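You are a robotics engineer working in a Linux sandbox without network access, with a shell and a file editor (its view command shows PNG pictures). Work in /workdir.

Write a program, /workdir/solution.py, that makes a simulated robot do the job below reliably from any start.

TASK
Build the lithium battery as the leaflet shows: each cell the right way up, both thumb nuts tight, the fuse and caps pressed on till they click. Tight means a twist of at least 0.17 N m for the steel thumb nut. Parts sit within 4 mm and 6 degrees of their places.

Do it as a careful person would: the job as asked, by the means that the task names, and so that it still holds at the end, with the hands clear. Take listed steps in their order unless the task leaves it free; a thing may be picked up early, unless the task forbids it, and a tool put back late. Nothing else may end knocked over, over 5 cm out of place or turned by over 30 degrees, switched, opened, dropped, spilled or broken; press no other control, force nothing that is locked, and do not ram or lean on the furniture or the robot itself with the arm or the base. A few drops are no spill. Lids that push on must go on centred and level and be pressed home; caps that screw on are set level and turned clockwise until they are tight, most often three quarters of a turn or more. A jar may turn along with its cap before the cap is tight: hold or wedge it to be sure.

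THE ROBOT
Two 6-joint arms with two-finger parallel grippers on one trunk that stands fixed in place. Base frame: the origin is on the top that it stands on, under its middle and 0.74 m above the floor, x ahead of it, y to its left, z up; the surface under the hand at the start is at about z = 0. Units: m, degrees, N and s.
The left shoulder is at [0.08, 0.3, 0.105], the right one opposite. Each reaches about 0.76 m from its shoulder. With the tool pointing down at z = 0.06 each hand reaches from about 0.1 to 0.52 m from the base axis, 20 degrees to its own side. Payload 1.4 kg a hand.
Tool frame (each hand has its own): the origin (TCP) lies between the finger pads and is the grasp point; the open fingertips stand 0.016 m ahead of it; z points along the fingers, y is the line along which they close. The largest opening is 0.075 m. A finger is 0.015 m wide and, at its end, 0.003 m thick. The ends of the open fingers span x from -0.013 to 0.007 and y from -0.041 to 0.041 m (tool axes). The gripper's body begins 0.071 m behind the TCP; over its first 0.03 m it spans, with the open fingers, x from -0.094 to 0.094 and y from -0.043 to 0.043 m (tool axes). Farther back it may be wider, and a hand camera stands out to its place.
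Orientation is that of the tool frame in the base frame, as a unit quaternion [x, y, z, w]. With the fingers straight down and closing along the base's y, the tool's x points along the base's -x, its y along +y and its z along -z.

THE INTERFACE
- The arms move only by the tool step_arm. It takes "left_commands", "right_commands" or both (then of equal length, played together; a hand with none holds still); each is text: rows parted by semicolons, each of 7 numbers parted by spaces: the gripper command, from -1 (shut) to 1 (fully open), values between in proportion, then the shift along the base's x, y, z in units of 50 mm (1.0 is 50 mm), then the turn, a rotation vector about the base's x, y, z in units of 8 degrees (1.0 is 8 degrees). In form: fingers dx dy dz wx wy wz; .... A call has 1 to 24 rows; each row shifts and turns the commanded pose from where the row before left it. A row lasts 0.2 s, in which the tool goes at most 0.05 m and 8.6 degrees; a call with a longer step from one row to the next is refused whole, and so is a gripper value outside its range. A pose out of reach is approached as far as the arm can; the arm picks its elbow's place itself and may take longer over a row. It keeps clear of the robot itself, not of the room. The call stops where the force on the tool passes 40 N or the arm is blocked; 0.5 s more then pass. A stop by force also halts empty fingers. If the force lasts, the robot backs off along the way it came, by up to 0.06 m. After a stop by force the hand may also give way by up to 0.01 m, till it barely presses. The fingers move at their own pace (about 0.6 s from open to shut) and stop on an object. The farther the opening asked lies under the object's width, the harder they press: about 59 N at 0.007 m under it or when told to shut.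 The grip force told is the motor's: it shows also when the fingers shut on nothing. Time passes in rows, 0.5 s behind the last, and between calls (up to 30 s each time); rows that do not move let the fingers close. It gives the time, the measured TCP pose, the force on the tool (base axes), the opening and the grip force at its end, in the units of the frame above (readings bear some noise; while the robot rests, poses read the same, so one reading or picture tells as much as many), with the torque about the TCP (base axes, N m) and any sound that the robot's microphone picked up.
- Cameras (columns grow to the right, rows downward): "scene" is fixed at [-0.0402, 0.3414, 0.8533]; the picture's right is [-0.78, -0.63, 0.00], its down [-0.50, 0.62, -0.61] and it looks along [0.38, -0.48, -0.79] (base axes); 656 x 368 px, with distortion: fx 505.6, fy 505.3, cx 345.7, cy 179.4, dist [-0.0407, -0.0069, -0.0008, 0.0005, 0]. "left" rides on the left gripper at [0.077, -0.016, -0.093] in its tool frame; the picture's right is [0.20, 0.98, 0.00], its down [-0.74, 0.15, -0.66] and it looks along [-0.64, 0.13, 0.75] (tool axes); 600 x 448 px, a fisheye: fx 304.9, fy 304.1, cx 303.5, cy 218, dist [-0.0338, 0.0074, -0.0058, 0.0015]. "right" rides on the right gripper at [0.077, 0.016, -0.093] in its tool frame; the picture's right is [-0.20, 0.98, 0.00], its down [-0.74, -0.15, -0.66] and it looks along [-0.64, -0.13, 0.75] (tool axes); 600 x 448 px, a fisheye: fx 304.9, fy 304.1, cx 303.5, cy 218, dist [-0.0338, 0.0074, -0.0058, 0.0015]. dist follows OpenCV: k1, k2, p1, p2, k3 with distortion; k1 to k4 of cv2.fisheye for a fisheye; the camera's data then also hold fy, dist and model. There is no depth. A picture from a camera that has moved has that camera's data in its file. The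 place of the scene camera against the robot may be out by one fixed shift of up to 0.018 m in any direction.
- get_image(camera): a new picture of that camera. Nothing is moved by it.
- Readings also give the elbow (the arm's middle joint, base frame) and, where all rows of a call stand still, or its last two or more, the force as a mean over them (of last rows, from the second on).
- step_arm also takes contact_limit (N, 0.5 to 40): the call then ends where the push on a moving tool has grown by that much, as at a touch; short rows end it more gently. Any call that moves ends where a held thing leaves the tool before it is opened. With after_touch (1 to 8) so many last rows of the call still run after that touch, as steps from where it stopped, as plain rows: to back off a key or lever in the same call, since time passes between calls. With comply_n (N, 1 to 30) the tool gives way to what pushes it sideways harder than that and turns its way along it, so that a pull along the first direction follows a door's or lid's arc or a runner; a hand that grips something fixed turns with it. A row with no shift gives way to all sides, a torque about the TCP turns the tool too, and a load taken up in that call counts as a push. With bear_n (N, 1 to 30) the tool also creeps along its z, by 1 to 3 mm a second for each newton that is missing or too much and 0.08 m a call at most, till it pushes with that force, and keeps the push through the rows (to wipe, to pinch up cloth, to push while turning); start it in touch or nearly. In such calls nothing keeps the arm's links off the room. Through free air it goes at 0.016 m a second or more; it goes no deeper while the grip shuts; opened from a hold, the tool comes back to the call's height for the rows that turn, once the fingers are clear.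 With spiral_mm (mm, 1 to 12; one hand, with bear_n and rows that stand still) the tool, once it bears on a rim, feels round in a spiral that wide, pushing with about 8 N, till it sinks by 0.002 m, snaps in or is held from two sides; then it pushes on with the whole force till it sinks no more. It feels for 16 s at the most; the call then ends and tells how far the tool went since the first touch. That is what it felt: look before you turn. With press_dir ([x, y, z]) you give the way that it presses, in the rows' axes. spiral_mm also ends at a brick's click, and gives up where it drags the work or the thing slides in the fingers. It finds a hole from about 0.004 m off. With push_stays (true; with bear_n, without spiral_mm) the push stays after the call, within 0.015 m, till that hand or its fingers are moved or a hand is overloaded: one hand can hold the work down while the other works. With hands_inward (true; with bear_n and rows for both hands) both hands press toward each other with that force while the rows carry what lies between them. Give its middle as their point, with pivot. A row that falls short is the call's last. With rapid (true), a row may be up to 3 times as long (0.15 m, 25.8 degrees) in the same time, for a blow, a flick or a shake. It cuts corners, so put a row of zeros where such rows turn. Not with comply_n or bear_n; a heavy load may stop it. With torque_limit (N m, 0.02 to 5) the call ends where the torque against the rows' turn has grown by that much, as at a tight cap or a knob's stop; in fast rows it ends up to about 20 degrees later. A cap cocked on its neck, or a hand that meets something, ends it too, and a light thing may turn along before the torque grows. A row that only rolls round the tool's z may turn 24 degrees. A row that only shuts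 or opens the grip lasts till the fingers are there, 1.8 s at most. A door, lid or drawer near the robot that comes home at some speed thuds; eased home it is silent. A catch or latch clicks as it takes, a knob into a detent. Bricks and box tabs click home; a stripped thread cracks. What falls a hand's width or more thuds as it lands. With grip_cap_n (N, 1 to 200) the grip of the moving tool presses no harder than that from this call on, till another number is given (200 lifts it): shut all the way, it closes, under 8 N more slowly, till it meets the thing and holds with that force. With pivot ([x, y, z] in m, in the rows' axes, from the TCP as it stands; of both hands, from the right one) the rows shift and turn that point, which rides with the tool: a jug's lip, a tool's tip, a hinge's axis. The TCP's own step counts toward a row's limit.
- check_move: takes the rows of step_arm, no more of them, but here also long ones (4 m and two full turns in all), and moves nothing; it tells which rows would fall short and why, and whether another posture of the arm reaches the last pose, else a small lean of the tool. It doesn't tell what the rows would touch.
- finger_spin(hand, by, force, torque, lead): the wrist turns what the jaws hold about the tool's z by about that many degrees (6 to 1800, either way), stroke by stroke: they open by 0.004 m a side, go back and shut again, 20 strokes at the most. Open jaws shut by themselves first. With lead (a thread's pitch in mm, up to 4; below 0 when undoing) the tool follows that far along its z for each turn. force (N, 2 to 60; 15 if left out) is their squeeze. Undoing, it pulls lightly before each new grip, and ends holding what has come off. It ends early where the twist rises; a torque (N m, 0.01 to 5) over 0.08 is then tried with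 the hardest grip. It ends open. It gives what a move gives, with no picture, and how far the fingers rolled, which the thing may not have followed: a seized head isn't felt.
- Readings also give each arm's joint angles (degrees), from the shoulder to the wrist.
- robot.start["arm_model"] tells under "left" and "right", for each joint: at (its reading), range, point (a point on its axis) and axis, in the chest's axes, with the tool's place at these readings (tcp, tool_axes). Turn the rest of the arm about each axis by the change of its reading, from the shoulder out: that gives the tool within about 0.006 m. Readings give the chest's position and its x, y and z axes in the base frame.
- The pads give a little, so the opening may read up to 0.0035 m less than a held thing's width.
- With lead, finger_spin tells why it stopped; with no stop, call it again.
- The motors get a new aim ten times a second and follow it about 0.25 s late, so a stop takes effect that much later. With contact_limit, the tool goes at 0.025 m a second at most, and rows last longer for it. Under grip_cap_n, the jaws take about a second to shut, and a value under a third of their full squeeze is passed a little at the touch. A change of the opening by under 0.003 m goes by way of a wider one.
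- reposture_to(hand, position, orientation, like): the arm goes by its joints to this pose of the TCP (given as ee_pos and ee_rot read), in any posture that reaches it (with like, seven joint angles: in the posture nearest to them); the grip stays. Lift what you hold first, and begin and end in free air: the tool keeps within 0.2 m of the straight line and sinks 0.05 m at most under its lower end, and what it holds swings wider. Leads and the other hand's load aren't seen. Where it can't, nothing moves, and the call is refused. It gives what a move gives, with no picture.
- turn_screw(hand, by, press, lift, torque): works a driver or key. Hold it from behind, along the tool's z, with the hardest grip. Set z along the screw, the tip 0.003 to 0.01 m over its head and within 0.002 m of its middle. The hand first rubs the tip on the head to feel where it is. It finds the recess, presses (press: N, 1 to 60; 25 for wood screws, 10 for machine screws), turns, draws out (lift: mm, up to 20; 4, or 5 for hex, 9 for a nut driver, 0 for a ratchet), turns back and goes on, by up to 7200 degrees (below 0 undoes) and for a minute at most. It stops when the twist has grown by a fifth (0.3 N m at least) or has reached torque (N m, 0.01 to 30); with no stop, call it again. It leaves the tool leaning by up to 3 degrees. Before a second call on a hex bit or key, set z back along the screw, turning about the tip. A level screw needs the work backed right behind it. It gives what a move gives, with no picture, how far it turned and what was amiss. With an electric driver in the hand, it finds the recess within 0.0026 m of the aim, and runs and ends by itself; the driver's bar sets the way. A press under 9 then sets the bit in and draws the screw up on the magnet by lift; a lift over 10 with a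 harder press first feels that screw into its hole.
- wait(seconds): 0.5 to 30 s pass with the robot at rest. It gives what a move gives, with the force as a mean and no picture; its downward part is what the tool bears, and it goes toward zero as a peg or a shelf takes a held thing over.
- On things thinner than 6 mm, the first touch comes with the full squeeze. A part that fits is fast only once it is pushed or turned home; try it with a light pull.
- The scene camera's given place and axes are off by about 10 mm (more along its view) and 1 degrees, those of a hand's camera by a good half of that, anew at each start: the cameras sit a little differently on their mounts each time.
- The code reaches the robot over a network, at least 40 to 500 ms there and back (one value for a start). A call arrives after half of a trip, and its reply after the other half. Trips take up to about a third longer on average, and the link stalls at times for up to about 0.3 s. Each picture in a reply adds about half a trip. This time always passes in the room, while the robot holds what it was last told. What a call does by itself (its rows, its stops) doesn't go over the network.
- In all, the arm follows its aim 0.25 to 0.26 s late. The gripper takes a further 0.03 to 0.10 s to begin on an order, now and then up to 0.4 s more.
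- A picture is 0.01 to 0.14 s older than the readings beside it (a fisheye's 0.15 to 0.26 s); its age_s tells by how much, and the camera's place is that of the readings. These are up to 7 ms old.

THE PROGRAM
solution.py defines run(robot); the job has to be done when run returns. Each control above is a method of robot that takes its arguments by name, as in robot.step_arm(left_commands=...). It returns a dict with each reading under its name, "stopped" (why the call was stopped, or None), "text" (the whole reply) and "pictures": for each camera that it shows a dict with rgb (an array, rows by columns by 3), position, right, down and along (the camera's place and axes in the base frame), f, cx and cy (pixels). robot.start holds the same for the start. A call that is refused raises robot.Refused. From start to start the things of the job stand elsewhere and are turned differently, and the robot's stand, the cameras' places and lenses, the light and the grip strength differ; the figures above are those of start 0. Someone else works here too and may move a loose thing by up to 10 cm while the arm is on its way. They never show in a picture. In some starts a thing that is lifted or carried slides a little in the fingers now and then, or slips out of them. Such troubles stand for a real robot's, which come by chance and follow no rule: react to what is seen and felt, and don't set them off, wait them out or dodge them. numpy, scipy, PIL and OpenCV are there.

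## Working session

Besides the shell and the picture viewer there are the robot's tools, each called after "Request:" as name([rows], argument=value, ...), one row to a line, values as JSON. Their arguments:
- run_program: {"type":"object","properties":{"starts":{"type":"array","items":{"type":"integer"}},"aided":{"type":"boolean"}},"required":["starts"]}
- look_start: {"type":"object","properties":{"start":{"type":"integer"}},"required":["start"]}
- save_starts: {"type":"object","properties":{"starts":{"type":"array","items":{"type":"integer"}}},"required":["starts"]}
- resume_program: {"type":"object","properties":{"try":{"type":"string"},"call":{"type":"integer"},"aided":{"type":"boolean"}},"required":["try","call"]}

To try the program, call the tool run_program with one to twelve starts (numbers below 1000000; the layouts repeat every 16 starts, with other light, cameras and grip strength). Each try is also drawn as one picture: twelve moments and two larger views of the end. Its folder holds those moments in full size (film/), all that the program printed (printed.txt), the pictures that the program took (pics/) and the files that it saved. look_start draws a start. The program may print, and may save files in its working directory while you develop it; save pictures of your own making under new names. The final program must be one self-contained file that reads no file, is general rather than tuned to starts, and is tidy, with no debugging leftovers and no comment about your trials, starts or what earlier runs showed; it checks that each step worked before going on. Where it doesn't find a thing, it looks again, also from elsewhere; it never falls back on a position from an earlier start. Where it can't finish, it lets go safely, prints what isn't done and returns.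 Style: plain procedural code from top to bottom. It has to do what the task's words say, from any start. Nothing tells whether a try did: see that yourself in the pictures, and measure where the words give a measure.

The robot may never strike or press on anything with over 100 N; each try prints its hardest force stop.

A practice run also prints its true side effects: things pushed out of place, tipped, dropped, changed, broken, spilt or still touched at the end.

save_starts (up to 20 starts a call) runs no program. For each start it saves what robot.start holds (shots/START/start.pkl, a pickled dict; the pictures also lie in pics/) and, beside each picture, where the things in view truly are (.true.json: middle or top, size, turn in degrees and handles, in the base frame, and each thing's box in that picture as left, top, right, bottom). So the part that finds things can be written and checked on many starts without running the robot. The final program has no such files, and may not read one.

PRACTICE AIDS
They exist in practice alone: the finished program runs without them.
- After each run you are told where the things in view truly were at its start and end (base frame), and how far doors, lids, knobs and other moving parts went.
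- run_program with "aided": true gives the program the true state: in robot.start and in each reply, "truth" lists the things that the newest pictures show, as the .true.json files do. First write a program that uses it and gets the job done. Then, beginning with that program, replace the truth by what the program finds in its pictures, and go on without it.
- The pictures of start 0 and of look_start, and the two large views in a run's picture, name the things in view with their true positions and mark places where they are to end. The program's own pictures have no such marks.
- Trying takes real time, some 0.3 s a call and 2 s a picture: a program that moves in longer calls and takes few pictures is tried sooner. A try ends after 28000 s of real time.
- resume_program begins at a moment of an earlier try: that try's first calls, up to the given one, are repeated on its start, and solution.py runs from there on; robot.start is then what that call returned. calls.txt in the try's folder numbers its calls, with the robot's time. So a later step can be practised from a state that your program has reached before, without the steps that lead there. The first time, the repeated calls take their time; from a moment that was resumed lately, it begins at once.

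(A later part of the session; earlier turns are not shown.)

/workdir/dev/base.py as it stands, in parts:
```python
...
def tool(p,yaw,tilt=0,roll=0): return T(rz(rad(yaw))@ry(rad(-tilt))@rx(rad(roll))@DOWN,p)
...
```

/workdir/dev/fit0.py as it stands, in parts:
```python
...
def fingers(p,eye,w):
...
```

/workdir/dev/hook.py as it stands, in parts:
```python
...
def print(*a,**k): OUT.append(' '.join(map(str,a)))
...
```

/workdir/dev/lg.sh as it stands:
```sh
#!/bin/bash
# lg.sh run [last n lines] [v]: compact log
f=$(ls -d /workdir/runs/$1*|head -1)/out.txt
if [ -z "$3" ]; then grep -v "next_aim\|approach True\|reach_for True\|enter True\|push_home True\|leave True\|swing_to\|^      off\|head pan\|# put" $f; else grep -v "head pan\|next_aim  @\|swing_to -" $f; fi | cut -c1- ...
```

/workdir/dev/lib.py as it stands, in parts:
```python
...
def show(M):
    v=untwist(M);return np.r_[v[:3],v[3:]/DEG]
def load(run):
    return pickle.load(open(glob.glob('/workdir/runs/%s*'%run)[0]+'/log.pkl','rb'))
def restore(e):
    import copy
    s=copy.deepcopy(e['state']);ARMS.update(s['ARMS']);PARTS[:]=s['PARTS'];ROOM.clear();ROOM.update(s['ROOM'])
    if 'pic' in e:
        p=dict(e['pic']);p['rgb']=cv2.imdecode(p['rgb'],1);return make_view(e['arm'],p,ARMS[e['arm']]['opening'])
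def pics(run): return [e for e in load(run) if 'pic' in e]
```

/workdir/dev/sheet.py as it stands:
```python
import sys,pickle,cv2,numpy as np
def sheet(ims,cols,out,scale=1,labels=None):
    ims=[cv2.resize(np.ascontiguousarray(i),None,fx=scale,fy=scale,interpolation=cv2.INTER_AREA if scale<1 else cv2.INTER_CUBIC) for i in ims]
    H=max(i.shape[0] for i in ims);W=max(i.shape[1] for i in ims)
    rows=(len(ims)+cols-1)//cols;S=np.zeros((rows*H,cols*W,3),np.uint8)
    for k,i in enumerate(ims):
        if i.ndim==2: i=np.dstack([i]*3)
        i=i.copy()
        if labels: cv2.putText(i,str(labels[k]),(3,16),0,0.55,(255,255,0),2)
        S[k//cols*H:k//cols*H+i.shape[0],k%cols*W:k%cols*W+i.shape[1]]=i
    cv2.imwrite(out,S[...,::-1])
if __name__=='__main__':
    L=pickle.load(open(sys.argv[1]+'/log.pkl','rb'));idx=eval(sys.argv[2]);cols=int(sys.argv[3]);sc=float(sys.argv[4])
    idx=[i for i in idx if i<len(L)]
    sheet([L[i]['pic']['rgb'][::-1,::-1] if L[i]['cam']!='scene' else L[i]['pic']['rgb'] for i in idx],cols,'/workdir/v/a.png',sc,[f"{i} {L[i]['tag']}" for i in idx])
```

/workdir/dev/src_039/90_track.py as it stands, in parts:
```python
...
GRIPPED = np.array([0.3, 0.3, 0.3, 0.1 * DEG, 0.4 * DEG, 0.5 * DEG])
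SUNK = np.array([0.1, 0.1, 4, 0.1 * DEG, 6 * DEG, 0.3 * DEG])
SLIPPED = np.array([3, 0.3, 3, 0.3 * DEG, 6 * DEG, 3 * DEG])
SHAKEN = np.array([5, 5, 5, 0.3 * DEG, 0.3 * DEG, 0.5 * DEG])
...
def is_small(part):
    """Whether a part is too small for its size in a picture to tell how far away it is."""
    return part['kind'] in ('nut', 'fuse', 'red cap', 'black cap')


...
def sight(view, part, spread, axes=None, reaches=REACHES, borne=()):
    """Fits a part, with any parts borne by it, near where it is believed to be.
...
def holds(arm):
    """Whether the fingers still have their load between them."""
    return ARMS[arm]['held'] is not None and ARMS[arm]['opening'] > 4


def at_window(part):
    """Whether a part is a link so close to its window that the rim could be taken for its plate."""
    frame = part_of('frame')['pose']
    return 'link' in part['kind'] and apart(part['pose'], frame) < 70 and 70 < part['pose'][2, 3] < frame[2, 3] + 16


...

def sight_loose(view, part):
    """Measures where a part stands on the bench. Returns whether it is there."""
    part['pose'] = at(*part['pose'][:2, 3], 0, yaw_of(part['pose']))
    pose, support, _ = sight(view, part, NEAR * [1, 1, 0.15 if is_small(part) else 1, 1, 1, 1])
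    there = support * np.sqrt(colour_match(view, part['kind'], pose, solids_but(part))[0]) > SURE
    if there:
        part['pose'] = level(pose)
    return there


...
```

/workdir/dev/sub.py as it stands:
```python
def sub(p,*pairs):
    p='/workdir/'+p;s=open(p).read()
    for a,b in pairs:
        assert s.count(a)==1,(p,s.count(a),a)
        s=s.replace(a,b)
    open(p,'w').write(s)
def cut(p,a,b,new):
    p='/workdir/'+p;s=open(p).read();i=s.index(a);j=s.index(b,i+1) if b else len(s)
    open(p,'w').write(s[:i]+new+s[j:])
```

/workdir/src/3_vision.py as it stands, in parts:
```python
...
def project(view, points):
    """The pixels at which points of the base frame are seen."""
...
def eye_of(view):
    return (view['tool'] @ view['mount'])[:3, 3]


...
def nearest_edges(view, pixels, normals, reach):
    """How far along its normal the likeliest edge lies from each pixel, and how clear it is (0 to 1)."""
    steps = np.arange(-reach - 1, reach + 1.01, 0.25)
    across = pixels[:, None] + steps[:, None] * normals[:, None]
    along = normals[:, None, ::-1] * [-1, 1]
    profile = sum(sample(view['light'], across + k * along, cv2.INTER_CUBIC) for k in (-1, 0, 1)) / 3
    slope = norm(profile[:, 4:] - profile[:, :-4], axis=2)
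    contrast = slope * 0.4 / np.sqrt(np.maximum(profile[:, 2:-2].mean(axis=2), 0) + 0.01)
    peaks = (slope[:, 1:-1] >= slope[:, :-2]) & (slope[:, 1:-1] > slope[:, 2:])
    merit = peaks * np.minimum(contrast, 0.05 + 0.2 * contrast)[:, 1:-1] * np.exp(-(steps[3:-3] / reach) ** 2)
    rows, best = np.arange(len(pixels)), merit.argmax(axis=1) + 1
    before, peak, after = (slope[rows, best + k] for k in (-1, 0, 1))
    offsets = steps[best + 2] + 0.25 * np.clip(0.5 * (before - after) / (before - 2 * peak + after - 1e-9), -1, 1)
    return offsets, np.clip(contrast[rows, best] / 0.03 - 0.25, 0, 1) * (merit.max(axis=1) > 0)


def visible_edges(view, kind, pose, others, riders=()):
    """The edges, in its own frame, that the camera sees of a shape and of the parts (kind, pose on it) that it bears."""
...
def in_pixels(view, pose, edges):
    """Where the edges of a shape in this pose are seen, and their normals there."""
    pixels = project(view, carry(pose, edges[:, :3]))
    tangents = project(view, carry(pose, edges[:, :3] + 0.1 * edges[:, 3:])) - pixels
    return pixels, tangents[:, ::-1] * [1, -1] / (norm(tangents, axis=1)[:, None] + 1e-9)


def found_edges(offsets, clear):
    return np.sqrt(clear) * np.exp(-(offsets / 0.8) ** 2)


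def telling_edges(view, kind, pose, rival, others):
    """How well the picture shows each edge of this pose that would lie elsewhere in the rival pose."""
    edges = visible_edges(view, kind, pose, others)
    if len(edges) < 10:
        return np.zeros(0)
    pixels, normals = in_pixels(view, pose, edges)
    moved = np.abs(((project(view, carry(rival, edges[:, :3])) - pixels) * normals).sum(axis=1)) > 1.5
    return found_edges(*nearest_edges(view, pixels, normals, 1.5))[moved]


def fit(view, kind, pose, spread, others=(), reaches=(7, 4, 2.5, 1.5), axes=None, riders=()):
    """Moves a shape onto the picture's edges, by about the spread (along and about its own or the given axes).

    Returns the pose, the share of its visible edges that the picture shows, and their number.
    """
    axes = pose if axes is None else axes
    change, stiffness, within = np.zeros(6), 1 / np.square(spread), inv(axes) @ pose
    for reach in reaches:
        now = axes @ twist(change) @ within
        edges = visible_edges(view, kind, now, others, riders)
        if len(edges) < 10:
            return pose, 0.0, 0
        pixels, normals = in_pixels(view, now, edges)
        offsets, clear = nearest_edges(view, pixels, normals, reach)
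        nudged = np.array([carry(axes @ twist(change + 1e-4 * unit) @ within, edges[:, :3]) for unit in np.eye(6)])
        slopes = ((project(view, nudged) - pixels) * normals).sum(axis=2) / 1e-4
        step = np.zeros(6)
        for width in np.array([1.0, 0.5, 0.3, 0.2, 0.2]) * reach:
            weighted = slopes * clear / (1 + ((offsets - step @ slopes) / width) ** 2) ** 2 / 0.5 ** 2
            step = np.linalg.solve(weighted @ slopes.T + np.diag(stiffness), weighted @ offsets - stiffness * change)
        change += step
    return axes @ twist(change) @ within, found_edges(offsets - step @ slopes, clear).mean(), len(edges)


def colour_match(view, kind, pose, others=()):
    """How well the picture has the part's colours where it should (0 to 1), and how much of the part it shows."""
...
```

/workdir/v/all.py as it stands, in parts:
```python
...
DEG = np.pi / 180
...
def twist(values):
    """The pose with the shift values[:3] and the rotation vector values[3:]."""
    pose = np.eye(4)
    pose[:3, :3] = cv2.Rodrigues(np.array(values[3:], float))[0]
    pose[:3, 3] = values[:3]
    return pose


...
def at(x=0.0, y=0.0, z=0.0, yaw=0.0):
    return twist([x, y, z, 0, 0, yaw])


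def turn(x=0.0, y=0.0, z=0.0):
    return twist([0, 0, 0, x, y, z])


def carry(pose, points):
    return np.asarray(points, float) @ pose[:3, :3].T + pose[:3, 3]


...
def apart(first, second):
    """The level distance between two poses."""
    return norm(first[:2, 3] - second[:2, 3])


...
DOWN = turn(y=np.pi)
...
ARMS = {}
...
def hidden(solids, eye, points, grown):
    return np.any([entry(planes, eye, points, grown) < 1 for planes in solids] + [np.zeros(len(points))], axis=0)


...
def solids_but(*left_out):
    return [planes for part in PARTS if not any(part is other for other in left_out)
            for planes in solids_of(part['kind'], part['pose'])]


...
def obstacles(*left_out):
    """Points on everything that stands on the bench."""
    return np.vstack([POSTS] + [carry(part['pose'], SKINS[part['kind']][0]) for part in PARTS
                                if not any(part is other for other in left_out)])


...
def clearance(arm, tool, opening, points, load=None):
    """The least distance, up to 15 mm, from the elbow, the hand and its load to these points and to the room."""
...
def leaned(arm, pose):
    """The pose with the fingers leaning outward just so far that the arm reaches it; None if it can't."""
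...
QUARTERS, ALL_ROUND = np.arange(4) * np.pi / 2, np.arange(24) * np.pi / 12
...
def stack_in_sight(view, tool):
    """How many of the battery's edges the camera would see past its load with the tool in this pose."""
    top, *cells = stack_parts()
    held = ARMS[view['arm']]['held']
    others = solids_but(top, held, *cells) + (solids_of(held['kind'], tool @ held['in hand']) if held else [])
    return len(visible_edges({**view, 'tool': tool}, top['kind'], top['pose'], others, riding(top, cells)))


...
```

View /workdir/v/a.png

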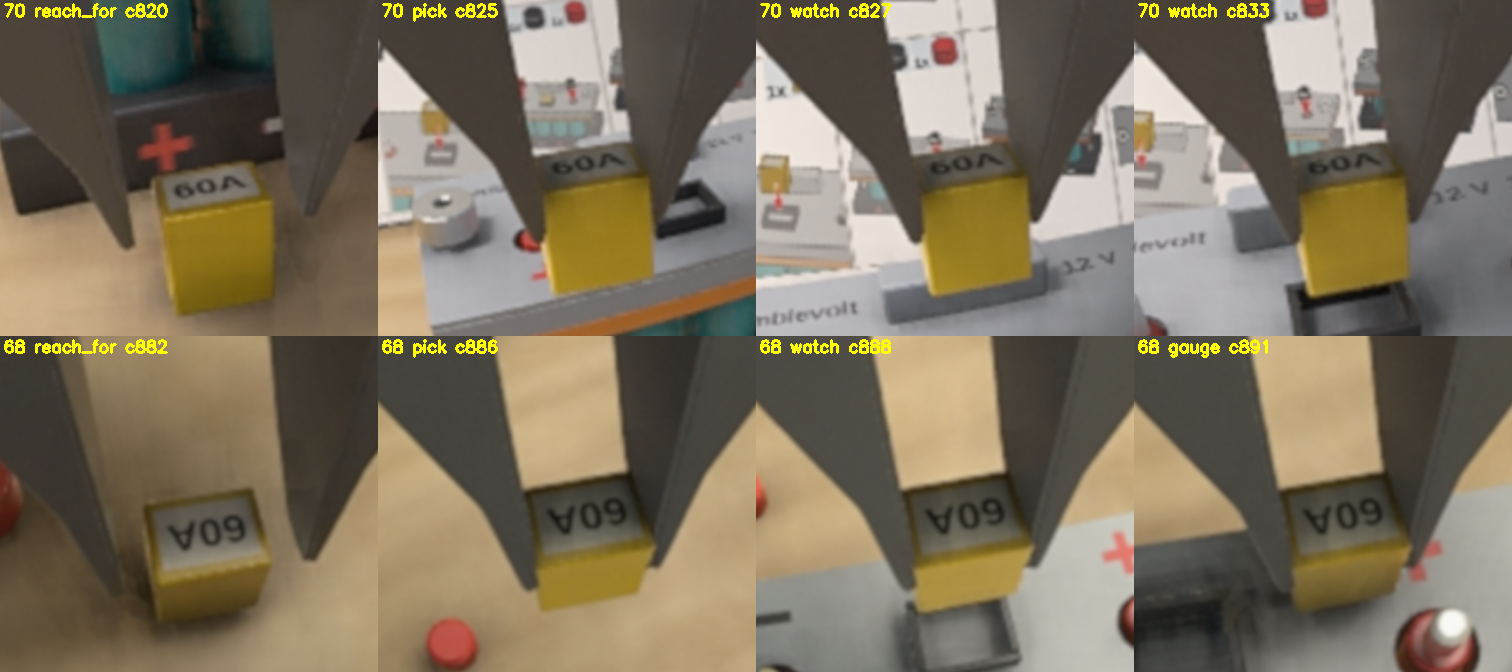

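```bash
cd /workdir; export OMP_NUM_THREADS=1; R=039 CROP=250,370,150,260 python3 dev/multi.py 4 1.05 70:822,825,827,831,833,844,854,945
```

```text
(no output)
```

View /workdir/v/a.png

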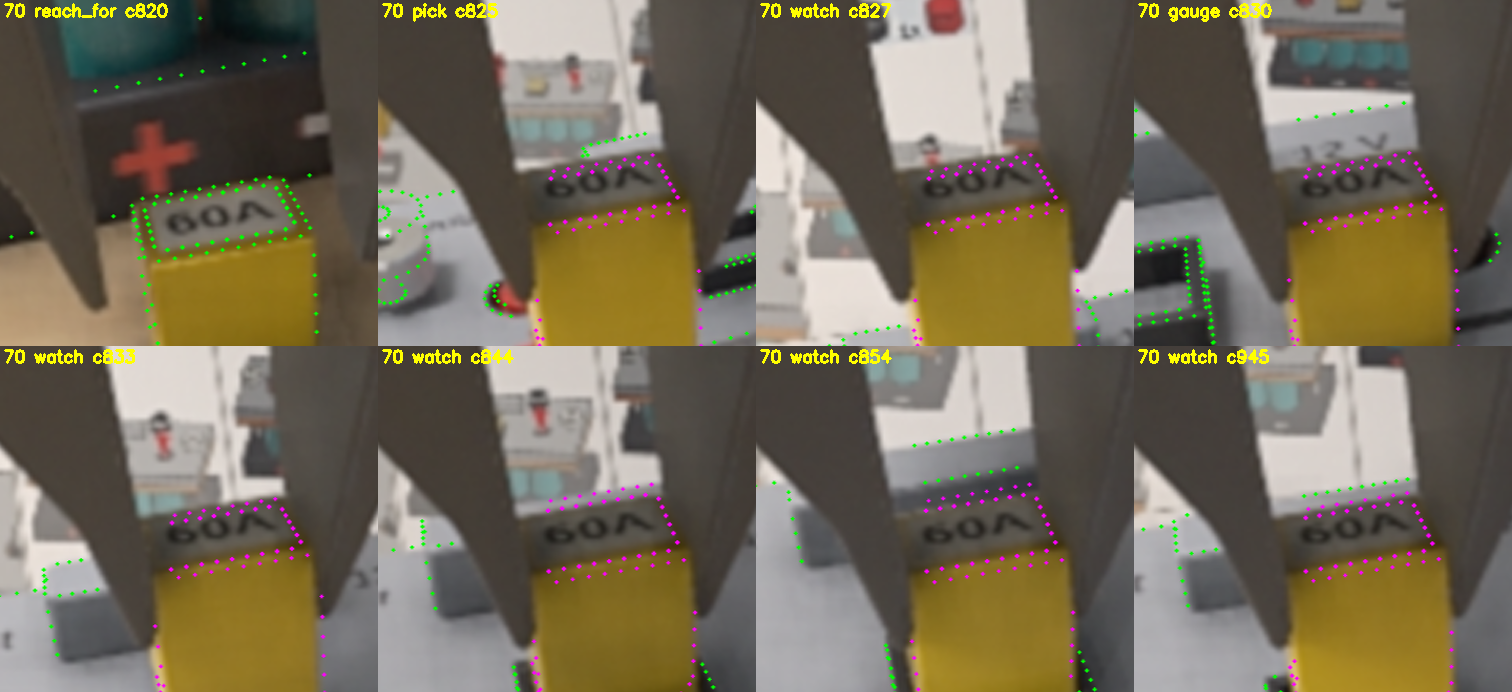

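```bash
cd /workdir; export OMP_NUM_THREADS=1; dev/lg.sh 039_start70 1000 v | awk '/begin black link/,/begin cover/' | cut -c1-100 | head -48; R=039 CROP=190,430,110,330 python3 dev/multi.py 4 0.52 70:445,456,458,460,473,477,481,486
```

```text
# begin black link call 432 pic 157 t 1311 cpu 162
  reach_for True @442
  pick True black link right c1.22 tilt-8 w12.7 [-0.9 -0.1 -2.  -0.   0.   0.1] @445
# put black link call 445 pic 161 t 1329 cpu 163
      off [ 0.6 -1.3 77.3 -0.9 -0.1  0.1] F [0.9 0.9 0.3] @447
      off [ 0.1 -0.6 18.  -0.5  0.1 -0.1] F [2.2 0.7 0.8] @449
  approach True @449
      off [-1.2  0.4 12.9  0.3  0.2 -0. ] F [0.5 0.2 0.2] @452
      off [-0.2 -0.6 12.9  0.  -0.1 -0. ] F [-0.1  0.7  0.1] @454
      off [-0.2 -2.6  5.2 -0.6 -0.   0.3] F [-1.1  0.2  1.3] @456
    height_over 5.5 [-0.2 -2.6  5.2 -0.6 -0.   0.3] @456
  enter True @456
      off [-0.4 -0.7  5.4  0.4  0.1  0.2] F [-1.3 -0.1  5.4] @458
    height_over 5.6 [-0.4 -0.7  5.4  0.4  0.1  0.2] @458
      off [-0.3 -0.8  5.3  0.4  0.1  0.1] F [-0.3 -0.3  7.8] @460
    height_over 5.5 [-0.3 -0.8  5.3  0.4  0.1  0.1] @460
      off [-0.2 -0.9  5.1  0.3  0.2  0.1] F [-0.8 -0.9 11.2] @462
    height_over 5.3 [-0.2 -0.9  5.1  0.3  0.2  0.1] @462
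    height_over 5.3 [-0.2 -0.9  5.1  0.3  0.2  0.1] @462
  push_home False @462
      off [ 0.3 -2.6 72.9 -0.2  0.2 -0. ] F [-1.5 -0.3 -2. ] @466
      off [-0.3 -0.6 17.7 -0.4  0.1 -0.2] F [-0.7 -0.1  0.7] @468
  approach True @468
      off [ 0.8  1.4 11.7  0.2 -0.2 -0.2] F [ 1.8  0.4 -0.6] @471
      off [ 0.5 -0.5 11.7 -0.2  0.  -0.1] F [-0.7  0.9 -1.2] @473
      off [-0.9 -3.5  5.5 -0.6  0.   0.3] F [-0.3  0.4  0.8] @475
    height_over 5.8 [-0.9 -3.5  5.5 -0.6  0.   0.3] @475
  enter True @475
      off [-1.2 -1.4  5.2  0.4  0.2  0.3] F [ 1.  -0.4  5.6] @477
    height_over 5.5 [-1.2 -1.4  5.2  0.4  0.2  0.3] @477
      off [-0.5 -2.2  5.2  0.2  0.2  0.3] F [0.1 0.2 5.9] @479
    height_over 5.3 [-0.5 -2.2  5.2  0.2  0.2  0.3] @479
      off [-0.4 -2.2  5.2  0.2  0.1  0.3] F [ 0.6  0.2 10. ] @481
    height_over 5.3 [-0.4 -2.2  5.2  0.2  0.1  0.3] @481
    height_over 5.3 [-0.4 -2.2  5.2  0.2  0.1  0.3] @481
  push_home False @481
  set_down True @493
  free_hand None @494
  search True @494
  reach_for True @507
  pick True black link right c0.87 tilt-8 w12.5 [-1.4  0.2  1.2  0.  -0.5 -0.1] @510
# put black link call 510 pic 184 t 1471 cpu 170
      off [-1.8 -0.8 74.8  4.5  1.   0.3] F [0.5 0.8 1.2] @512
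      off [ 0.3  0.  20.6  0.4  0.6 -0.2] F [ 0.5  0.6 -0.1] @514
  approach True @514
      off [ 0.7  0.5 10.9  0.1  0.1 -0.2] F [ 0.6  0.3 -0.8] @517
      off [ 0.8 -1.   2.5 -0.6 -0.4 -0.1] F [ 1.2  0.5 -0.4] @519
    height_over 2.9 [ 0.8 -1.   2.5 -0.6 -0.4 -0.1] @519
```

View /workdir/v/a.png

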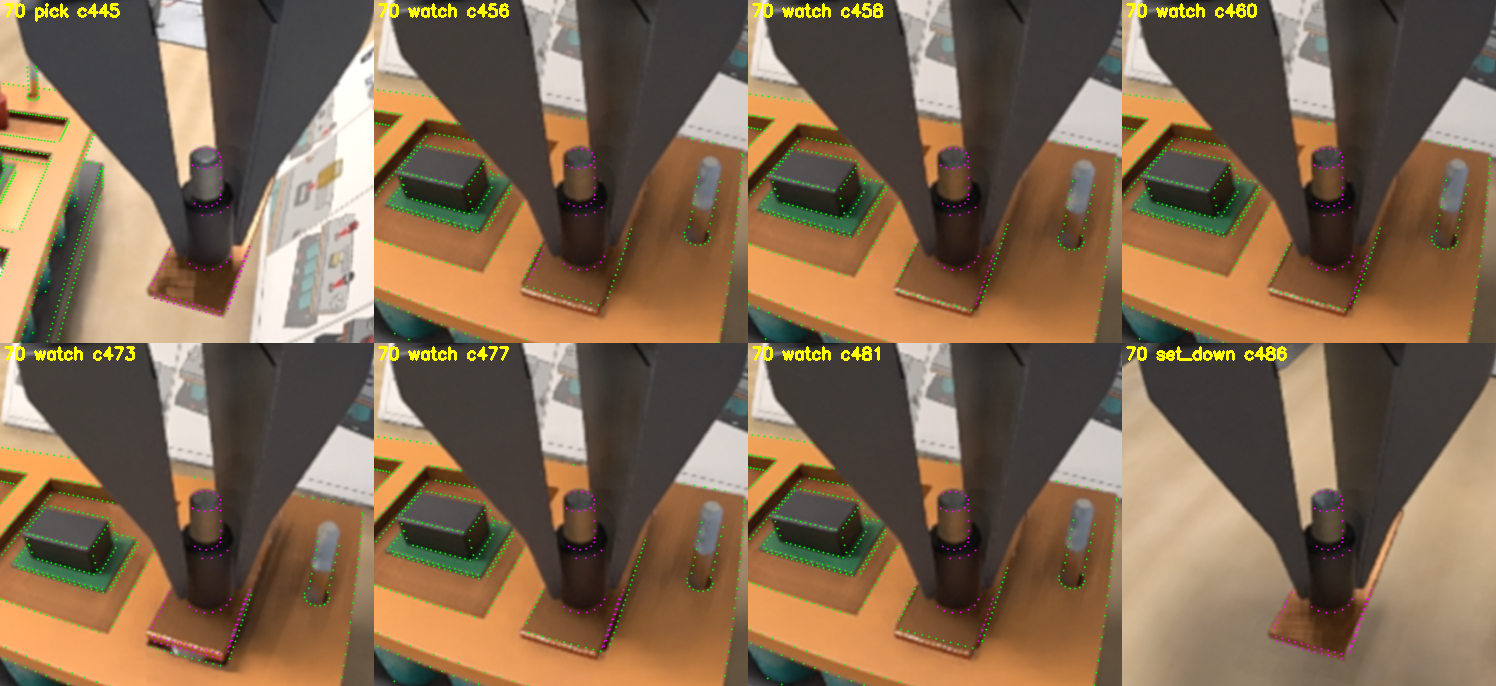

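```bash
cd /workdir; python3 - <<'E'
exec(open('dev/sub.py').read())
cut('src/3_vision.py','def telling_edges','def fit(view','')
cut('src/90_track.py','def at_window','def sight_loose','''def edges_of(view, part, pose):
    """The visible edges of a part in this pose, their pixels and their normals."""
    edges = visible_edges(view, part['kind'], pose, solids_but(part))
    return (edges, *in_pixels(view, pose, edges))


def learn_load(view, part, pose):
    """Notes how a part sits in the fingers, and just where the picture shows its edges."""
    edges, pixels, normals = edges_of(view, part, pose)
    offsets, clear = nearest_edges(view, pixels, normals, 2.5)
    marks = [values[clear > 0.5] for values in (edges, pixels + offsets[:, None] * normals, normals)]
    part.update({'pose': pose, 'in hand': inv(view['tool']) @ pose, 'marks': marks})


def slid_pose(view, part):
    """The pose that fits best of all those into which a part can slide or swivel between the fingers."""
    upright, others = view['tool'] @ turn(y=-np.arcsin(view['tool'][2, 0])), solids_but(part)
    spread, pitches = (SLIPPED * [1, 1, 1, 1, 0.1, 0.3], [0]) if is_small(part) else (SLIPPED, [0, -14, 14, -28, 28])
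    starts = [upright @ twist([x, 0, z, 0, pitch * DEG, 0]) @ inv(upright) @ part['pose']
              for x, z, pitch in itertools.product((0, -6, 6, -12, 12), (0, 6), pitches) if abs(x * pitch) < 100]
    for reaches in ((10, 7, 4), (4, 2.5, 1.5)):
        fits = [fit(view, part['kind'], start, spread, others, reaches, upright) for start in starts]
        starts = [pose for pose, _, _ in sorted(fits, key=lambda found: (0.3 - found[1]) * found[2])[:4]]
    return starts[0]


def telling(view, pose, rival, edges, pixels, normals):
    """How well the picture shows those of a pose's edges that the rival pose would put elsewhere."""
    shifts = project(view, carry(rival, edges[:, :3])) - project(view, carry(pose, edges[:, :3]))
    moved = np.abs((shifts * normals).sum(axis=1)) > 1.5
    return found_edges(*nearest_edges(view, pixels, normals, 1.5))[moved].mean() if moved.sum() > 5 else np.nan


def sight_load(view, fresh=False):
    """Measures how the held part sits in the fingers, if it is freshly taken or has slid. Returns whether it is there."""
    part = ARMS[view['arm']]['held']
    if not holds(view['arm']):
        return False
    old = part['pose'] = view['tool'] @ part['in hand']
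    if fresh:
        old = sight(view, part, GRIPPED, view['tool'])[0]
        learn_load(view, part, old)
        marks = edges_of(view, part, old)
    else:
        bare = ~hidden(solids_but(part), eye_of(view), carry(old, part['marks'][0][:, :3]), 0.8)
        marks = [values[bare] for values in part['marks']]
        if bare.sum() < 10 or found_edges(*nearest_edges(view, *marks[1:], 1.5)).mean() > 0.7:
            return True
    new = slid_pose(view, part)
    before, after = telling(view, old, new, *marks), telling(view, new, old, *edges_of(view, part, new))
    if before < 0.33 and after > before + 0.3:
        learn_load(view, part, new)
        part['gauged'] = False
    return True


''')
sub('src/90_track.py',('''SUNK = np.array([0.1, 0.1, 4, 0.1 * DEG, 6 * DEG, 0.3 * DEG])
''',''))
sub('src/3_vision.py',('''    """How far along its normal the likeliest edge lies from each pixel, and how clear it is (0 to 1)."""
''','''    """How far along its normal the likeliest edge lies from each pixel, and how clear it is (0 to 1)."""
    if not len(pixels):
        return np.zeros((2, 0))
'''))
E
cat > dev/sl2.py <<'E'
exec(open('/workdir/dev/lib.py').read())
T=[];_t=telling
def telling(*a):
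    r=_t(*a);T.append((r,a[1],a[2]));return r
for run in sys.argv[1:]:
  cur=None;t0=time.time();ns=0;n0=0
  for k,e in enumerate(pics(run)):
    a=e['arm'];h=e['state']['ARMS'][a]['held']
    if h is None or e['state']['ARMS'][a]['opening']<4: continue
    v=restore(e);part=ARMS[a]['held'];tool=v['tool'];fresh=e['tag']=='pick'
    if not fresh: part.update(cur)
    part['gauged']=True;T.clear();n0+=1
    sight_load(v,fresh);cur={k:part[k] for k in ('in hand','marks')}
    if T:
        ns+=1;A,B=T[0][0],T[1][0];old,p=T[0][1:];up=tool@turn(y=-np.arcsin(tool[2,0]));others=solids_but(part)
        if A<0.45 and B>A+0.2:
            print(run[-2:],'c%d'%e['state']['calls'],e['tag'][:4],part['kind'],'z%.0f'%old[2,3],'A %.2f B %.2f'%(A,B),'col %.2f %.2f'%(colour_match(v,part['kind'],old,others)[0],colour_match(v,part['kind'],p,others)[0]),show(inv(up)@p@inv(old)@up)[[0,2,4,5]].round(1),'' if part['gauged'] else 'ACC',flush=True)
  print(run,'pics',n0,'searches',ns,'t %.0f'%(time.time()-t0))
E
export OMP_NUM_THREADS=1; (timeout 560 python3 dev/sl2.py 039_start{69,66,65,67,71,72} 038_start{48,52} > v/s1.txt 2>&1 &) ; timeout 560 python3 dev/sl2.py 039_start{73,70,68,75,76,77} 038_start{53,58} > v/s2.txt 2>&1; sleep 15; cat v/s1.txt v/s2.txt | cut -c1-150
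```

```text
69 c134 pick plus cell z151 A 0.22 B 0.59 col 0.59 0.61 [ 0.6 -0.4  0.  -5.1] ACC
69 c331 pick wide link z158 A 0.18 B 0.70 col 0.63 0.78 [-10.7  -2.2  -0.5  -0.4] ACC
69 c413 watc wide link z85 A 0.25 B 0.98 col 0.99 0.98 [ 1.4 -1.2  0.2 -0.1] ACC
69 c516 watc wide link z98 A 0.26 B 0.90 col 0.94 0.95 [-1.   0.3  0.5 -0.1] ACC
039_start69 pics 194 searches 98 t 54
66 c73 watc plus cell z41 A 0.35 B 0.61 col 0.53 0.59 [ 0.6 -0.6 -0.1 -0.3] 
66 c78 watc plus cell z28 A 0.44 B 0.65 col 0.58 0.60 [ 0.6 -0.6 -0.2  0.9] 
66 c96 watc plus cell z31 A 0.40 B 0.60 col 0.60 0.60 [ 0.5 -0.5 -0.2  0.7] 
66 c351 watc wide link z85 A 0.07 B 0.92 col 0.97 0.97 [ 0.9 -2.   1.3 -0.2] ACC
66 c353 watc wide link z90 A 0.02 B 0.89 col 0.97 0.97 [-0.7  1.8 -1.4 -0.1] ACC
66 c433 watc black link z93 A 0.23 B 0.81 col 0.84 0.85 [-1.6  0.1  2.2 -0.3] ACC
66 c469 watc black link z85 A 0.10 B 0.53 col 0.85 0.84 [ 1.2 -0.7 -2.3  1.5] ACC
66 c473 watc black link z85 A 0.25 B 0.71 col 0.84 0.84 [ 3.5 -2.5 -3.1  0.7] ACC
66 c475 watc black link z89 A 0.18 B 0.50 col 0.85 0.86 [-5.   4.1  5.4 -1. ] ACC
66 c527 watc black link z85 A 0.11 B 0.62 col 0.79 0.75 [ 2.5 -1.7 -2.6  1.3] ACC
66 c537 watc black link z90 A 0.22 B 0.56 col 0.83 0.84 [-2.3  1.7  2.9 -0.3] ACC
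66 c606 set_ black link z1 A 0.36 B 0.58 col 0.86 0.88 [ 2.9 -0.4 -3.9  2.2] 
039_start66 pics 190 searches 89 t 44
65 c344 pick minus cell z150 A 0.36 B 0.59 col 0.73 0.75 [-1.   0.7  0.8  1.7] 
039_start65 pics 101 searches 51 t 25
67 c138 pick minus cell z144 A 0.26 B 0.58 col 0.67 0.64 [ 0.8 -0.4 -1.   0.3] ACC
67 c177 pick plus cell z150 A 0.24 B 0.74 col 0.67 0.66 [-1.3  0.9  0.9  1.8] ACC
039_start67 pics 33 searches 18 t 8
039_start71 pics 21 searches 13 t 5
72 c131 watc plus cell z8 A 0.38 B 0.77 col 0.74 0.76 [-0.6  0.5  2.5  3.4] 
72 c182 pick plus cell z136 A 0.06 B 0.73 col 0.66 0.74 [ 2.  -4.3  1.  -2.1] ACC
72 c234 pick plus cell z150 A 0.36 B 0.66 col 0.65 0.61 [-0.6  0.2  0.6 -3. ] 
72 c313 watc frame z78 A 0.08 B 0.96 col 0.98 1.00 [-0.7  3.2 -0.2 -0.6] ACC
72 c334 watc wide link z95 A 0.20 B 0.94 col 0.77 0.78 [ 0.4 -1.2 -0.7 -0. ] ACC
039_start72 pics 73 searches 41 t 20
48 c138 watc plus cell z30 A 0.44 B 0.73 col 0.64 0.67 [-0.4 -0.4  0.4 -0.4] 
48 c140 watc plus cell z15 A 0.35 B 0.77 col 0.80 0.77 [ 0.  -0.9  1.6 -0.3] 
48 c142 watc plus cell z5 A 0.43 B 0.69 col 0.79 0.76 [ 0.1 -1.   1.6 -0.1] 
48 c524 watc cover z100 A 0.03 B 0.96 col 0.98 0.97 [ 0.4  0.1 -1.5  0.1] ACC
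48 c533 watc cover z125 A 0.01 B 0.98 col 0.98 0.97 [ 0.2  0.1 -1.4  0. ] ACC
48 c591 set_ cover z29 A 0.01 B 0.95 col 0.96 0.94 [-0.2 -0.  -0.9 -0. ] ACC
48 c626 watc cover z99 A 0.09 B 0.97 col 0.97 0.98 [ 0.5 -1.  -1.5  0.2] ACC
48 c630 watc cover z99 A 0.04 B 0.95 col 0.98 0.98 [ 0.2 -0.1 -1.3  0.1] ACC
48 c650 watc cover z99 A 0.02 B 0.93 col 0.97 0.97 [ 0.1 -0.  -1.4 -0. ] ACC
48 c711 watc cover z100 A 0.09 B 0.82 col 0.86 0.86 [-0.2 -0.2  0.9  0. ] ACC
48 c755 watc cover z100 A 0.06 B 0.93 col 0.88 0.87 [ 0.  -0.3  0.8  0.1] ACC
48 c759 watc cover z99 A 0.04 B 0.89 col 0.88 0.87 [-0.1 -0.1  0.7  0.1] ACC
48 c777 watc cover z100 A 0.10 B 0.78 col 0.88 0.87 [-0.1 -0.   0.9  0. ] ACC
48 c852 watc cover z100 A 0.07 B 0.96 col 0.97 0.98 [ 0.4 -0.3 -1.   0.3] ACC
48 c880 set_ cover z33 A 0.02 B 0.95 col 0.95 0.95 [ 0.  -0.2 -1.3  0.1] ACC
038_start48 pics 266 searches 88 t 60
52 c123 watc plus cell z142 A 0.17 B 0.60 col 0.57 0.65 [0.4 2.1 0.5 2.8] ACC
52 c182 watc plus cell z141 A 0.02 B 0.98 col 0.75 0.76 [0.8 0.1 0.3 0. ] ACC
52 c328 watc frame z149 A 0.10 B 0.84 col 0.84 0.99 [ 0.2  6.3 -0.8  1. ] ACC
52 c369 pick wide link z151 A 0.36 B 0.60 col 0.88 0.91 [ 1.8 -0.8 -0.4 -0. ] 
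52 c434 watc red link z77 A 0.32 B 0.62 col 0.75 0.73 [ 7.2 -8.7 -6.6  0.5] 
52 c443 watc red link z84 A 0.38 B 0.79 col 0.80 0.80 [ 0.6 -0.7 -4.  -0. ] 
52 c445 watc red link z83 A 0.27 B 0.73 col 0.80 0.81 [ 2.1 -2.5 -5.2  0.1] ACC
52 c449 watc red link z83 A 0.17 B 0.51 col 0.85 0.58 [  9.1  -2.1 -21.7   0.1] ACC
52 c457 watc red link z87 A 0.12 B 0.40 col 0.59 0.58 [-0.9  1.4 -0.4  1. ] 
52 c470 watc red link z78 A 0.38 B 0.63 col 0.57 0.79 [-4.6 -3.5 11.1  0.5] 
52 c472 watc red link z79 A 0.36 B 0.60 col 0.56 0.54 [ 1.2  0.6 -7.   3.3] 
52 c474 watc red link z79 A 0.38 B 0.58 col 0.56 0.79 [-2.5 -3.6 11.3  3.7] 
52 c476 watc red link z79 A 0.31 B 0.62 col 0.55 0.78 [-2.5 -3.5 11.5  3.7] ACC
52 c482 watc red link z84 A 0.27 B 0.88 col 0.79 0.81 [ 0.  -0.5 -1.3  0.4] ACC
52 c492 watc red link z86 A 0.32 B 0.57 col 0.80 0.80 [-1.5  0.7  0.5 -0.9] 
52 c498 watc red link z86 A 0.21 B 0.53 col 0.80 0.80 [-1.2  0.6 -1.8 -1.5] ACC
52 c518 set_ red link z33 A 0.21 B 0.66 col 0.77 0.84 [-4.5  9.3 14.9  1.6] ACC
52 c635 watc red link z117 A 0.37 B 0.60 col 0.84 0.85 [-1.7  0.4  2.  -0. ] 
52 c643 watc red link z101 A 0.18 B 0.44 col 0.83 0.84 [ 1.5  0.2 -2.  -0.2] 
038_start52 pics 179 searches 103 t 53
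73 c275 pick frame z134 A 0.19 B 0.92 col 0.77 1.00 [  5.1   4.5 -34.3   0.2] ACC
73 c330 watc frame z126 A 0.05 B 0.98 col 0.89 0.88 [ 0.1 -0.1  0.1 -0.3] ACC
73 c404 watc frame z181 A 0.03 B 1.00 col 0.96 0.96 [ 0.  -0.1 -0.1 -0.3] ACC
039_start73 pics 143 searches 36 t 27
70 c44 pick plus cell z146 A 0.22 B 0.80 col 0.69 0.63 [-0.7  1.  -0.3 -3.2] ACC
70 c415 pick red link z149 A 0.15 B 0.90 col 0.75 0.76 [ 1.  -1.6  0.2  0.5] ACC
70 c445 pick black link z149 A 0.04 B 0.61 col 0.59 0.59 [ 2.5 -3.  -2.1  1.1] ACC
70 c456 watc black link z84 A 0.39 B 0.68 col 0.66 0.62 [ 0.6 -0.9 -2.   0. ] 
70 c1009 pick black cap z148 A 0.03 B 0.60 col 0.94 0.94 [ 1.8 -3.6 -0.   0.3] ACC
039_start70 pics 240 searches 111 t 43
68 c196 watc minus cell z153 A 0.11 B 0.64 col 0.85 0.86 [ 1.3 -0.1  0.   0.7] ACC
68 c316 watc frame z117 A 0.20 B 0.74 col 0.99 0.99 [-0.2 -0.3 -0.1 -0.5] ACC
68 c462 watc black link z158 A 0.35 B 0.76 col 0.82 0.82 [-0.4  1.2  1.3  0.2] 
68 c464 watc black link z100 A 0.38 B 0.71 col 0.76 0.76 [-0.1  1.   1.   0.3] 
68 c959 pick black cap z147 A 0.13 B 0.40 col 0.96 1.00 [-0.6 -1.   1.3 -0.1] 
039_start68 pics 188 searches 62 t 35
75 c57 watc plus cell z7 A 0.30 B 0.87 col 0.81 0.80 [-0.1  0.   2.4  0.9] ACC
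75 c196 pick minus cell z138 A 0.17 B 0.75 col 0.61 0.75 [-0.7 -9.  -0.2 -0.9] ACC
75 c468 watc black link z77 A 0.41 B 0.62 col 0.71 0.73 [ 6.7 -8.3 -4.8  0.5] 
75 c851 pick black cap z142 A 0.02 B 0.49 col 1.00 1.00 [ 4.3 -3.2 -0.3 -0. ] ACC
039_start75 pics 154 searches 70 t 36
76 c45 pick plus cell z153 A 0.38 B 0.73 col 0.71 0.68 [-1.6  1.4  1.2  1.2] 
76 c181 pick minus cell z136 A 0.23 B 0.77 col 0.71 0.89 [ 0.2 -5.5 -0.6 -0.3] ACC
76 c289 watc frame z153 A 0.09 B 0.89 col 0.89 1.00 [-0.1  3.8 -0.4 -0.1] ACC
76 c415 watc cover z105 A 0.15 B 0.79 col 0.69 0.81 [-0.   7.4 -0.9  0.2] ACC
76 c683 pick fuse z133 A 0.35 B 0.67 col 0.72 0.71 [-2.6  1.8 -1.2 -0.1] 
039_start76 pics 151 searches 40 t 18
77 c162 watc plus cell z153 A 0.15 B 0.83 col 0.74 0.84 [-0.2  1.8  0.3 -0.7] ACC
77 c194 watc minus cell z38 A 0.08 B 0.78 col 0.55 0.72 [0.4 2.4 0.7 0.2] ACC
77 c327 watc frame z75 A 0.03 B 0.83 col 1.00 1.00 [-0.1 -0.   0.2  0.2] ACC
039_start77 pics 89 searches 36 t 19
53 c196 pick plus cell z150 A 0.39 B 0.73 col 0.63 0.61 [-1.1  0.3  0.9  2.7] 
53 c231 pick minus cell z132 A 0.06 B 0.69 col 0.67 0.67 [-1.5  0.5  1.2 -0.7] ACC
53 c415 pick black link z140 A 0.23 B 0.64 col 0.79 0.79 [ 0.9 -5.3 -0.7 -0.9] ACC
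53 c431 watc black link z80 A 0.43 B 0.66 col 0.77 0.75 [-1.7 -4.6  9.9 -1.1] 
53 c447 watc black link z79 A 0.30 B 0.55 col 0.79 0.78 [ 0.8 -6.6 -4.1  0.6] 
53 c449 watc black link z79 A 0.31 B 0.56 col 0.78 0.79 [ 1.4 -8.8 -4.7  0.7] 
53 c451 watc black link z75 A 0.18 B 0.44 col 0.77 0.75 [-4.5 -1.   9.5  0.5] 
53 c453 watc black link z77 A 0.14 B 0.60 col 0.77 0.80 [-2.4 -4.2  0.8  0.8] ACC
53 c461 watc black link z80 A 0.13 B 0.47 col 0.76 0.83 [  0.1 -15.2  -6.9  -0.8] ACC
53 c463 watc black link z96 A 0.26 B 0.53 col 0.87 0.87 [ -0.1  -1.1 -10.7   0.9] 
53 c465 watc black link z95 A 0.09 B 0.65 col 0.85 0.86 [ -0.5   0.2 -13.7   0.7] ACC
53 c471 watc black link z95 A 0.20 B 0.58 col 0.90 0.79 [-0.5  0.5  5.   1.4] ACC
53 c524 watc black link z164 A 0.35 B 0.69 col 0.83 0.89 [ 0.7 17.1 -9.7  0.1] 
53 c526 watc black link z104 A 0.28 B 0.68 col 0.85 0.69 [ 0.3 18.7 16.5 -1.7] ACC
53 c638 watc cover z99 A 0.29 B 0.80 col 0.93 0.93 [ 0.9 -0.3 -0.5  0.4] ACC
53 c945 set_ cover z30 A 0.07 B 0.97 col 0.97 0.96 [ 0.4 -0.4 -1.1  0.5] ACC
53 c1028 watc cover z99 A 0.06 B 0.91 col 0.92 0.92 [ 0.2 -0.4 -0.4  0.4] ACC
53 c1091 glan cover z122 A 0.37 B 0.91 col 0.71 0.71 [ 0.5 -1.  -0.2  0.1] 
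53 c1175 pick cover z158 A 0.03 B 0.85 col 0.97 0.96 [-0.6 -0.7  0.8  0.4] ACC
53 c1297 watc cover z98 A 0.39 B 0.96 col 0.95 0.97 [ 0.6 -1.2 -1.9  0.2] 
53 c1302 watc cover z122 A 0.39 B 0.96 col 0.95 0.96 [ 0.6 -1.2 -1.9  0.1] 
53 c1307 watc cover z116 A 0.32 B 0.93 col 0.95 0.97 [ 0.6 -1.2 -2.   0.1] ACC
53 c1333 watc cover z101 A 0.01 B 0.96 col 0.97 0.98 [ 0.1  0.1 -1.2  0. ] ACC
53 c1337 watc cover z100 A 0.05 B 0.90 col 0.97 0.97 [ 0.1  0.2 -1.7 -0.1] ACC
038_start53 pics 458 searches 281 t 194
58 c116 watc minus cell z29 A 0.16 B 0.61 col 0.89 0.87 [ 0.1  0.3 -1.5  0.2] ACC
58 c201 pick minus cell z148 A 0.14 B 0.54 col 0.69 0.69 [-0.6  0.4  0.3 -1.9] ACC
58 c438 watc frame z115 A 0.32 B 0.94 col 0.99 0.99 [ 0.   0.  -0.1  0.4] ACC
58 c501 watc red link z82 A 0.42 B 0.78 col 0.76 0.79 [ 6.  -4.1 -3.8  0.3] 
58 c558 watc red link z85 A 0.33 B 0.74 col 0.81 0.81 [ 2.2 -1.6 -0.4 -0.1] 
58 c560 watc red link z76 A 0.42 B 0.65 col 0.71 0.64 [ 4.8 -9.2 -2.4 -0.6] 
038_start58 pics 222 searches 85 t 37
```

```bash
cd /workdir; grep -n "def \|gauged" src/90_track.py | sed -n 1,40p; grep -n "at_window" src/*.py dev/full.py
```

```text
16:def level(pose):
20:def is_small(part):
25:def riding(part, borne):
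29:def sight(view, part, spread, axes=None, reaches=REACHES, borne=()):
40:def seated():
44:def top_of_stack():
49:def move_stack(top, pose):
55:def stack_parts():
61:def stack_in_sight(view, tool):
69:def sight_stack(view):
74:    def starts():
91:def holds(arm):
96:def edges_of(view, part, pose):
102:def learn_load(view, part, pose):
110:def slid_pose(view, part):
122:def telling(view, pose, rival, edges, pixels, normals):
129:def sight_load(view, fresh=False):
148:        part['gauged'] = False
152:def sight_loose(view, part):
162:def in_view(view, part):
166:def spot(view, part):
176:def review(view, target):
```

```bash
cd /workdir; export OMP_NUM_THREADS=1; cat > /tmp/g.py <<'E'
exec(open('/workdir/dev/lib.py').read())
for run,c in (('039_start68',498),('039_start68',534)):
  e=min(pics(run),key=lambda e:abs(e['state']['calls']-c));view=restore(e);arm=e['arm'];held=ARMS[arm]['held'];points=obstacles(held)
  print(run,c,'now',stack_in_sight(view,view['tool']),show(view['tool']@inv(DOWN)))
  for radius in (50,75,110):
    o=[]
    for yaw in ALL_ROUND[::2]:
        p=leaned(arm, at(*carry(turn(z=yaw), [radius, 0, 3])) @ view['tool'])
        o.append('-' if p is None else '%d/%d'%(clearance(arm,p,view['opening'],points,(held['kind'],held['in hand'])),stack_in_sight(view,p)))
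    print(radius,' '.join(o))
E
python3 /tmp/g.py; R=039 CROP=0,600,0,448 python3 dev/multi.py 3 0.27 68:496,498,601,603,605,609
```

```text
039_start68 498 now 24 [377.73 -55.51 161.22  -1.21 -15.98 -12.47]
50 11/26 6/22 6/34 11/0 15/0 15/0 15/0 15/0 15/0 15/2 15/4 15/18
75 15/32 13/26 9/42 13/28 12/0 15/0 15/0 15/0 15/16 15/8 15/0 15/12
110 15/0 15/23 -1/78 5/123 14/46 15/61 15/77 15/30 15/53 15/16 15/0 15/0
039_start68 534 now 24 [377.2  -53.48 152.79  -3.25 -23.08 -12.54]
50 7/22 7/19 7/33 6/27 6/0 6/0 6/0 5/0 6/0 6/3 6/6 7/16
75 15/30 6/18 5/33 5/17 6/0 8/0 10/0 5/0 7/17 7/5 9/0 15/10
110 15/0 15/16 -2/60 2/66 11/23 15/28 15/54 15/38 6/37 7/7 15/0 15/0
```

View /workdir/v/a.png

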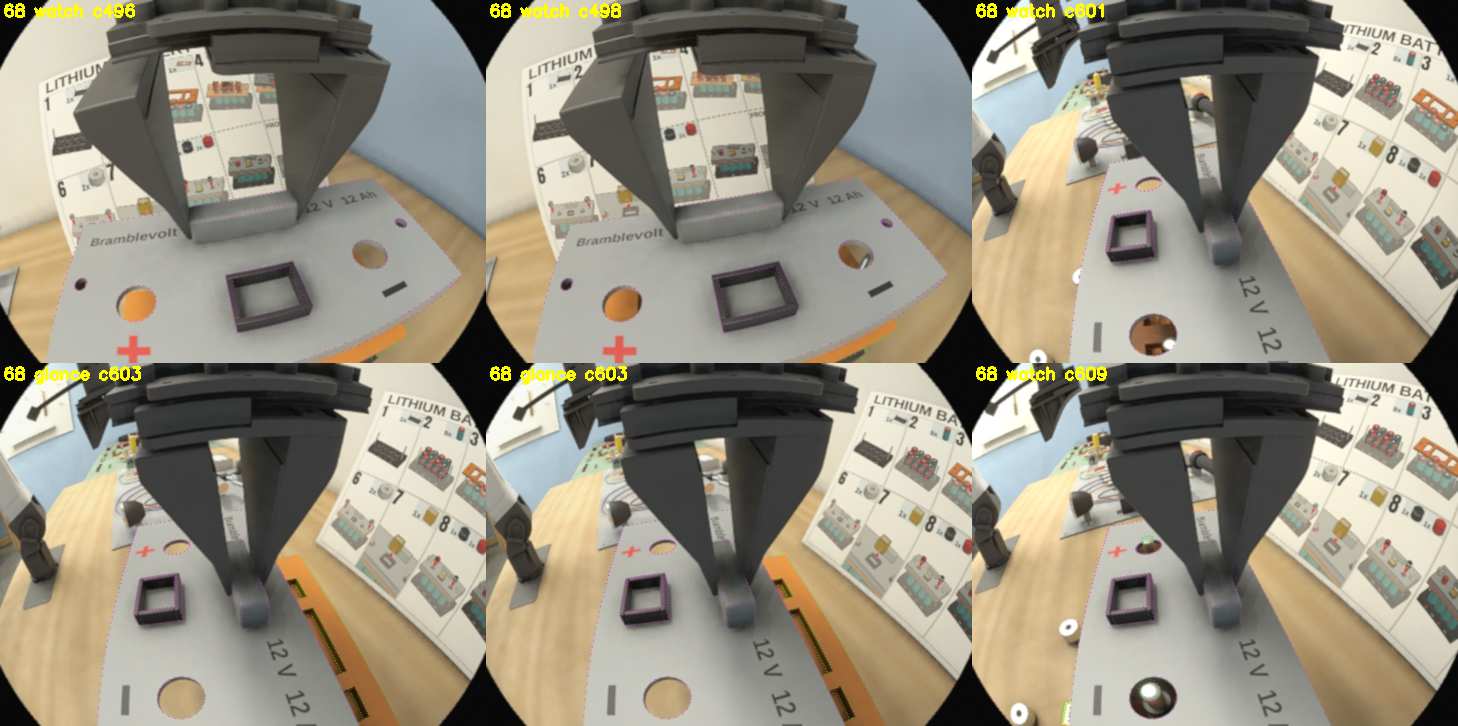

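```bash
cd /workdir; export OMP_NUM_THREADS=1; cat > dev/moved.py <<'E'
exec(open('/workdir/dev/lib.py').read())
for d in sorted(sum([glob.glob('/workdir/runs/%s*'%r) for r in sys.argv[1:]],[])):
    if not os.path.exists(d+'/log.pkl'): continue
    L=pickle.load(open(d+'/log.pkl','rb'));o=[]
    for a,b in zip(L,L[1:]):
        A,B=a['state']['PARTS'],b['state']['PARTS']
        if len(A)<18 and not any(p['seat'] is not None for p in A): continue
        if len(A)!=len(B): o.append('n%+d@%d'%(len(B)-len(A),b['state']['calls']));continue
        held=[s['held']['kind'] for e in (a,b) for s in e['state']['ARMS'].values() if s['held']]
        for p,q in zip(A,B):
            if p['kind']==q['kind'] and p['kind'] not in held and (p['seat'] is None or p['kind']=='holder') and q['seat'] is None or p['kind']==q['kind']=='holder':
                if apart(p['pose'],q['pose'])>9: o.append('%s %.0f@%d(%s)'%(p['kind'],apart(p['pose'],q['pose']),a['state']['calls'],a['tag'][:5]))
    print(d[-6:],' '.join(o)[:400])
E
python3 dev/moved.py 038 039
```

```text
tart48 
tart52 n-1@78 n+1@80 holder 22@633(watch)
tart53 
tart58 n-1@73 n+1@102 n-1@277 n+1@280 n-1@1035 n+1@1037
tart65 n+10@54
tart66 
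tart67 n-1@209
tart68 
tart69 frame 64@292(reach)
tart70 
tart71 n-1@139
tart72 
tart73 
tart75 n-1@221 n+1@225 n-1@227 n+1@245
tart76 
tart77 n+1@52 plus cell 14@54(reach) plus cell 12@56(reach) n-1@338 n+1@347
```

```bash
cd /workdir; grep -l "plan_relay\|choose" dev/*.py; cat dev/t9.py | head -40; ls v/*.pkl | tr '\n' ' '
```

```text
dev/e8.py
dev/full.py
dev/x0.py
exec(open('/workdir/dev/lib.py').read())
np.set_printoptions(precision=3,sign='+',floatmode='fixed')
for s in (0,1,2):
    L=pickle.load(open(f'runs/009_start{s}/log.pkl','rb'));D=[];P=[]
    for tag,c,q,M,F in L:
        M=M.copy();M[:3,3]*=1000;D.append((inverse('right',M)-q)/DEG);P.append(show(inv(forward('right',q))@M))
    print(np.std(D,0),np.mean(D,0),np.std(P,0))
L=pickle.load(open(f'runs/009_start0/log.pkl','rb'))
for tag,c,q,M,F in L[:40]:
    M=M.copy();M[:3,3]*=1000
    print(tag,np.round((c-q)/DEG,2),np.round((c-inverse('right',M))/DEG,2))
# camera pose vs joint readings
D=[];E=[]
for d in SETS:
    for e in pickle.load(open(d+'/log.pkl','rb')):
        if e['cam']=='right':
            reset();v=make_view('right',e['pic'],75);q=(np.array(e['r']['right_joint angles'])[[0,1,3,4,5,6]]-[0,0,0,0,90,0])*DEG
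            D.append((v['joints']-q)/DEG);E.append(v['tool'][:3,3]-np.array(e['r']['right_ee_pos'])*1000)
print(1.48*np.median(np.abs(D-np.median(D,0)),0),np.median(D,0),1.48*np.median(np.abs(E-np.median(E,0)),0),np.median(E,0))
v/parts16.pkl v/parts17.pkl v/parts18.pkl v/parts19.pkl v/parts21.pkl v/parts22.pkl v/parts23.pkl v/parts24.pkl v/parts25.pkl v/parts27.pkl v/parts28.pkl v/parts29.pkl v/parts30.pkl v/parts31.pkl v/parts32.pkl v/parts33.pkl v/parts34.pkl v/parts35.pkl v/parts38.pkl v/parts40.pkl 
```

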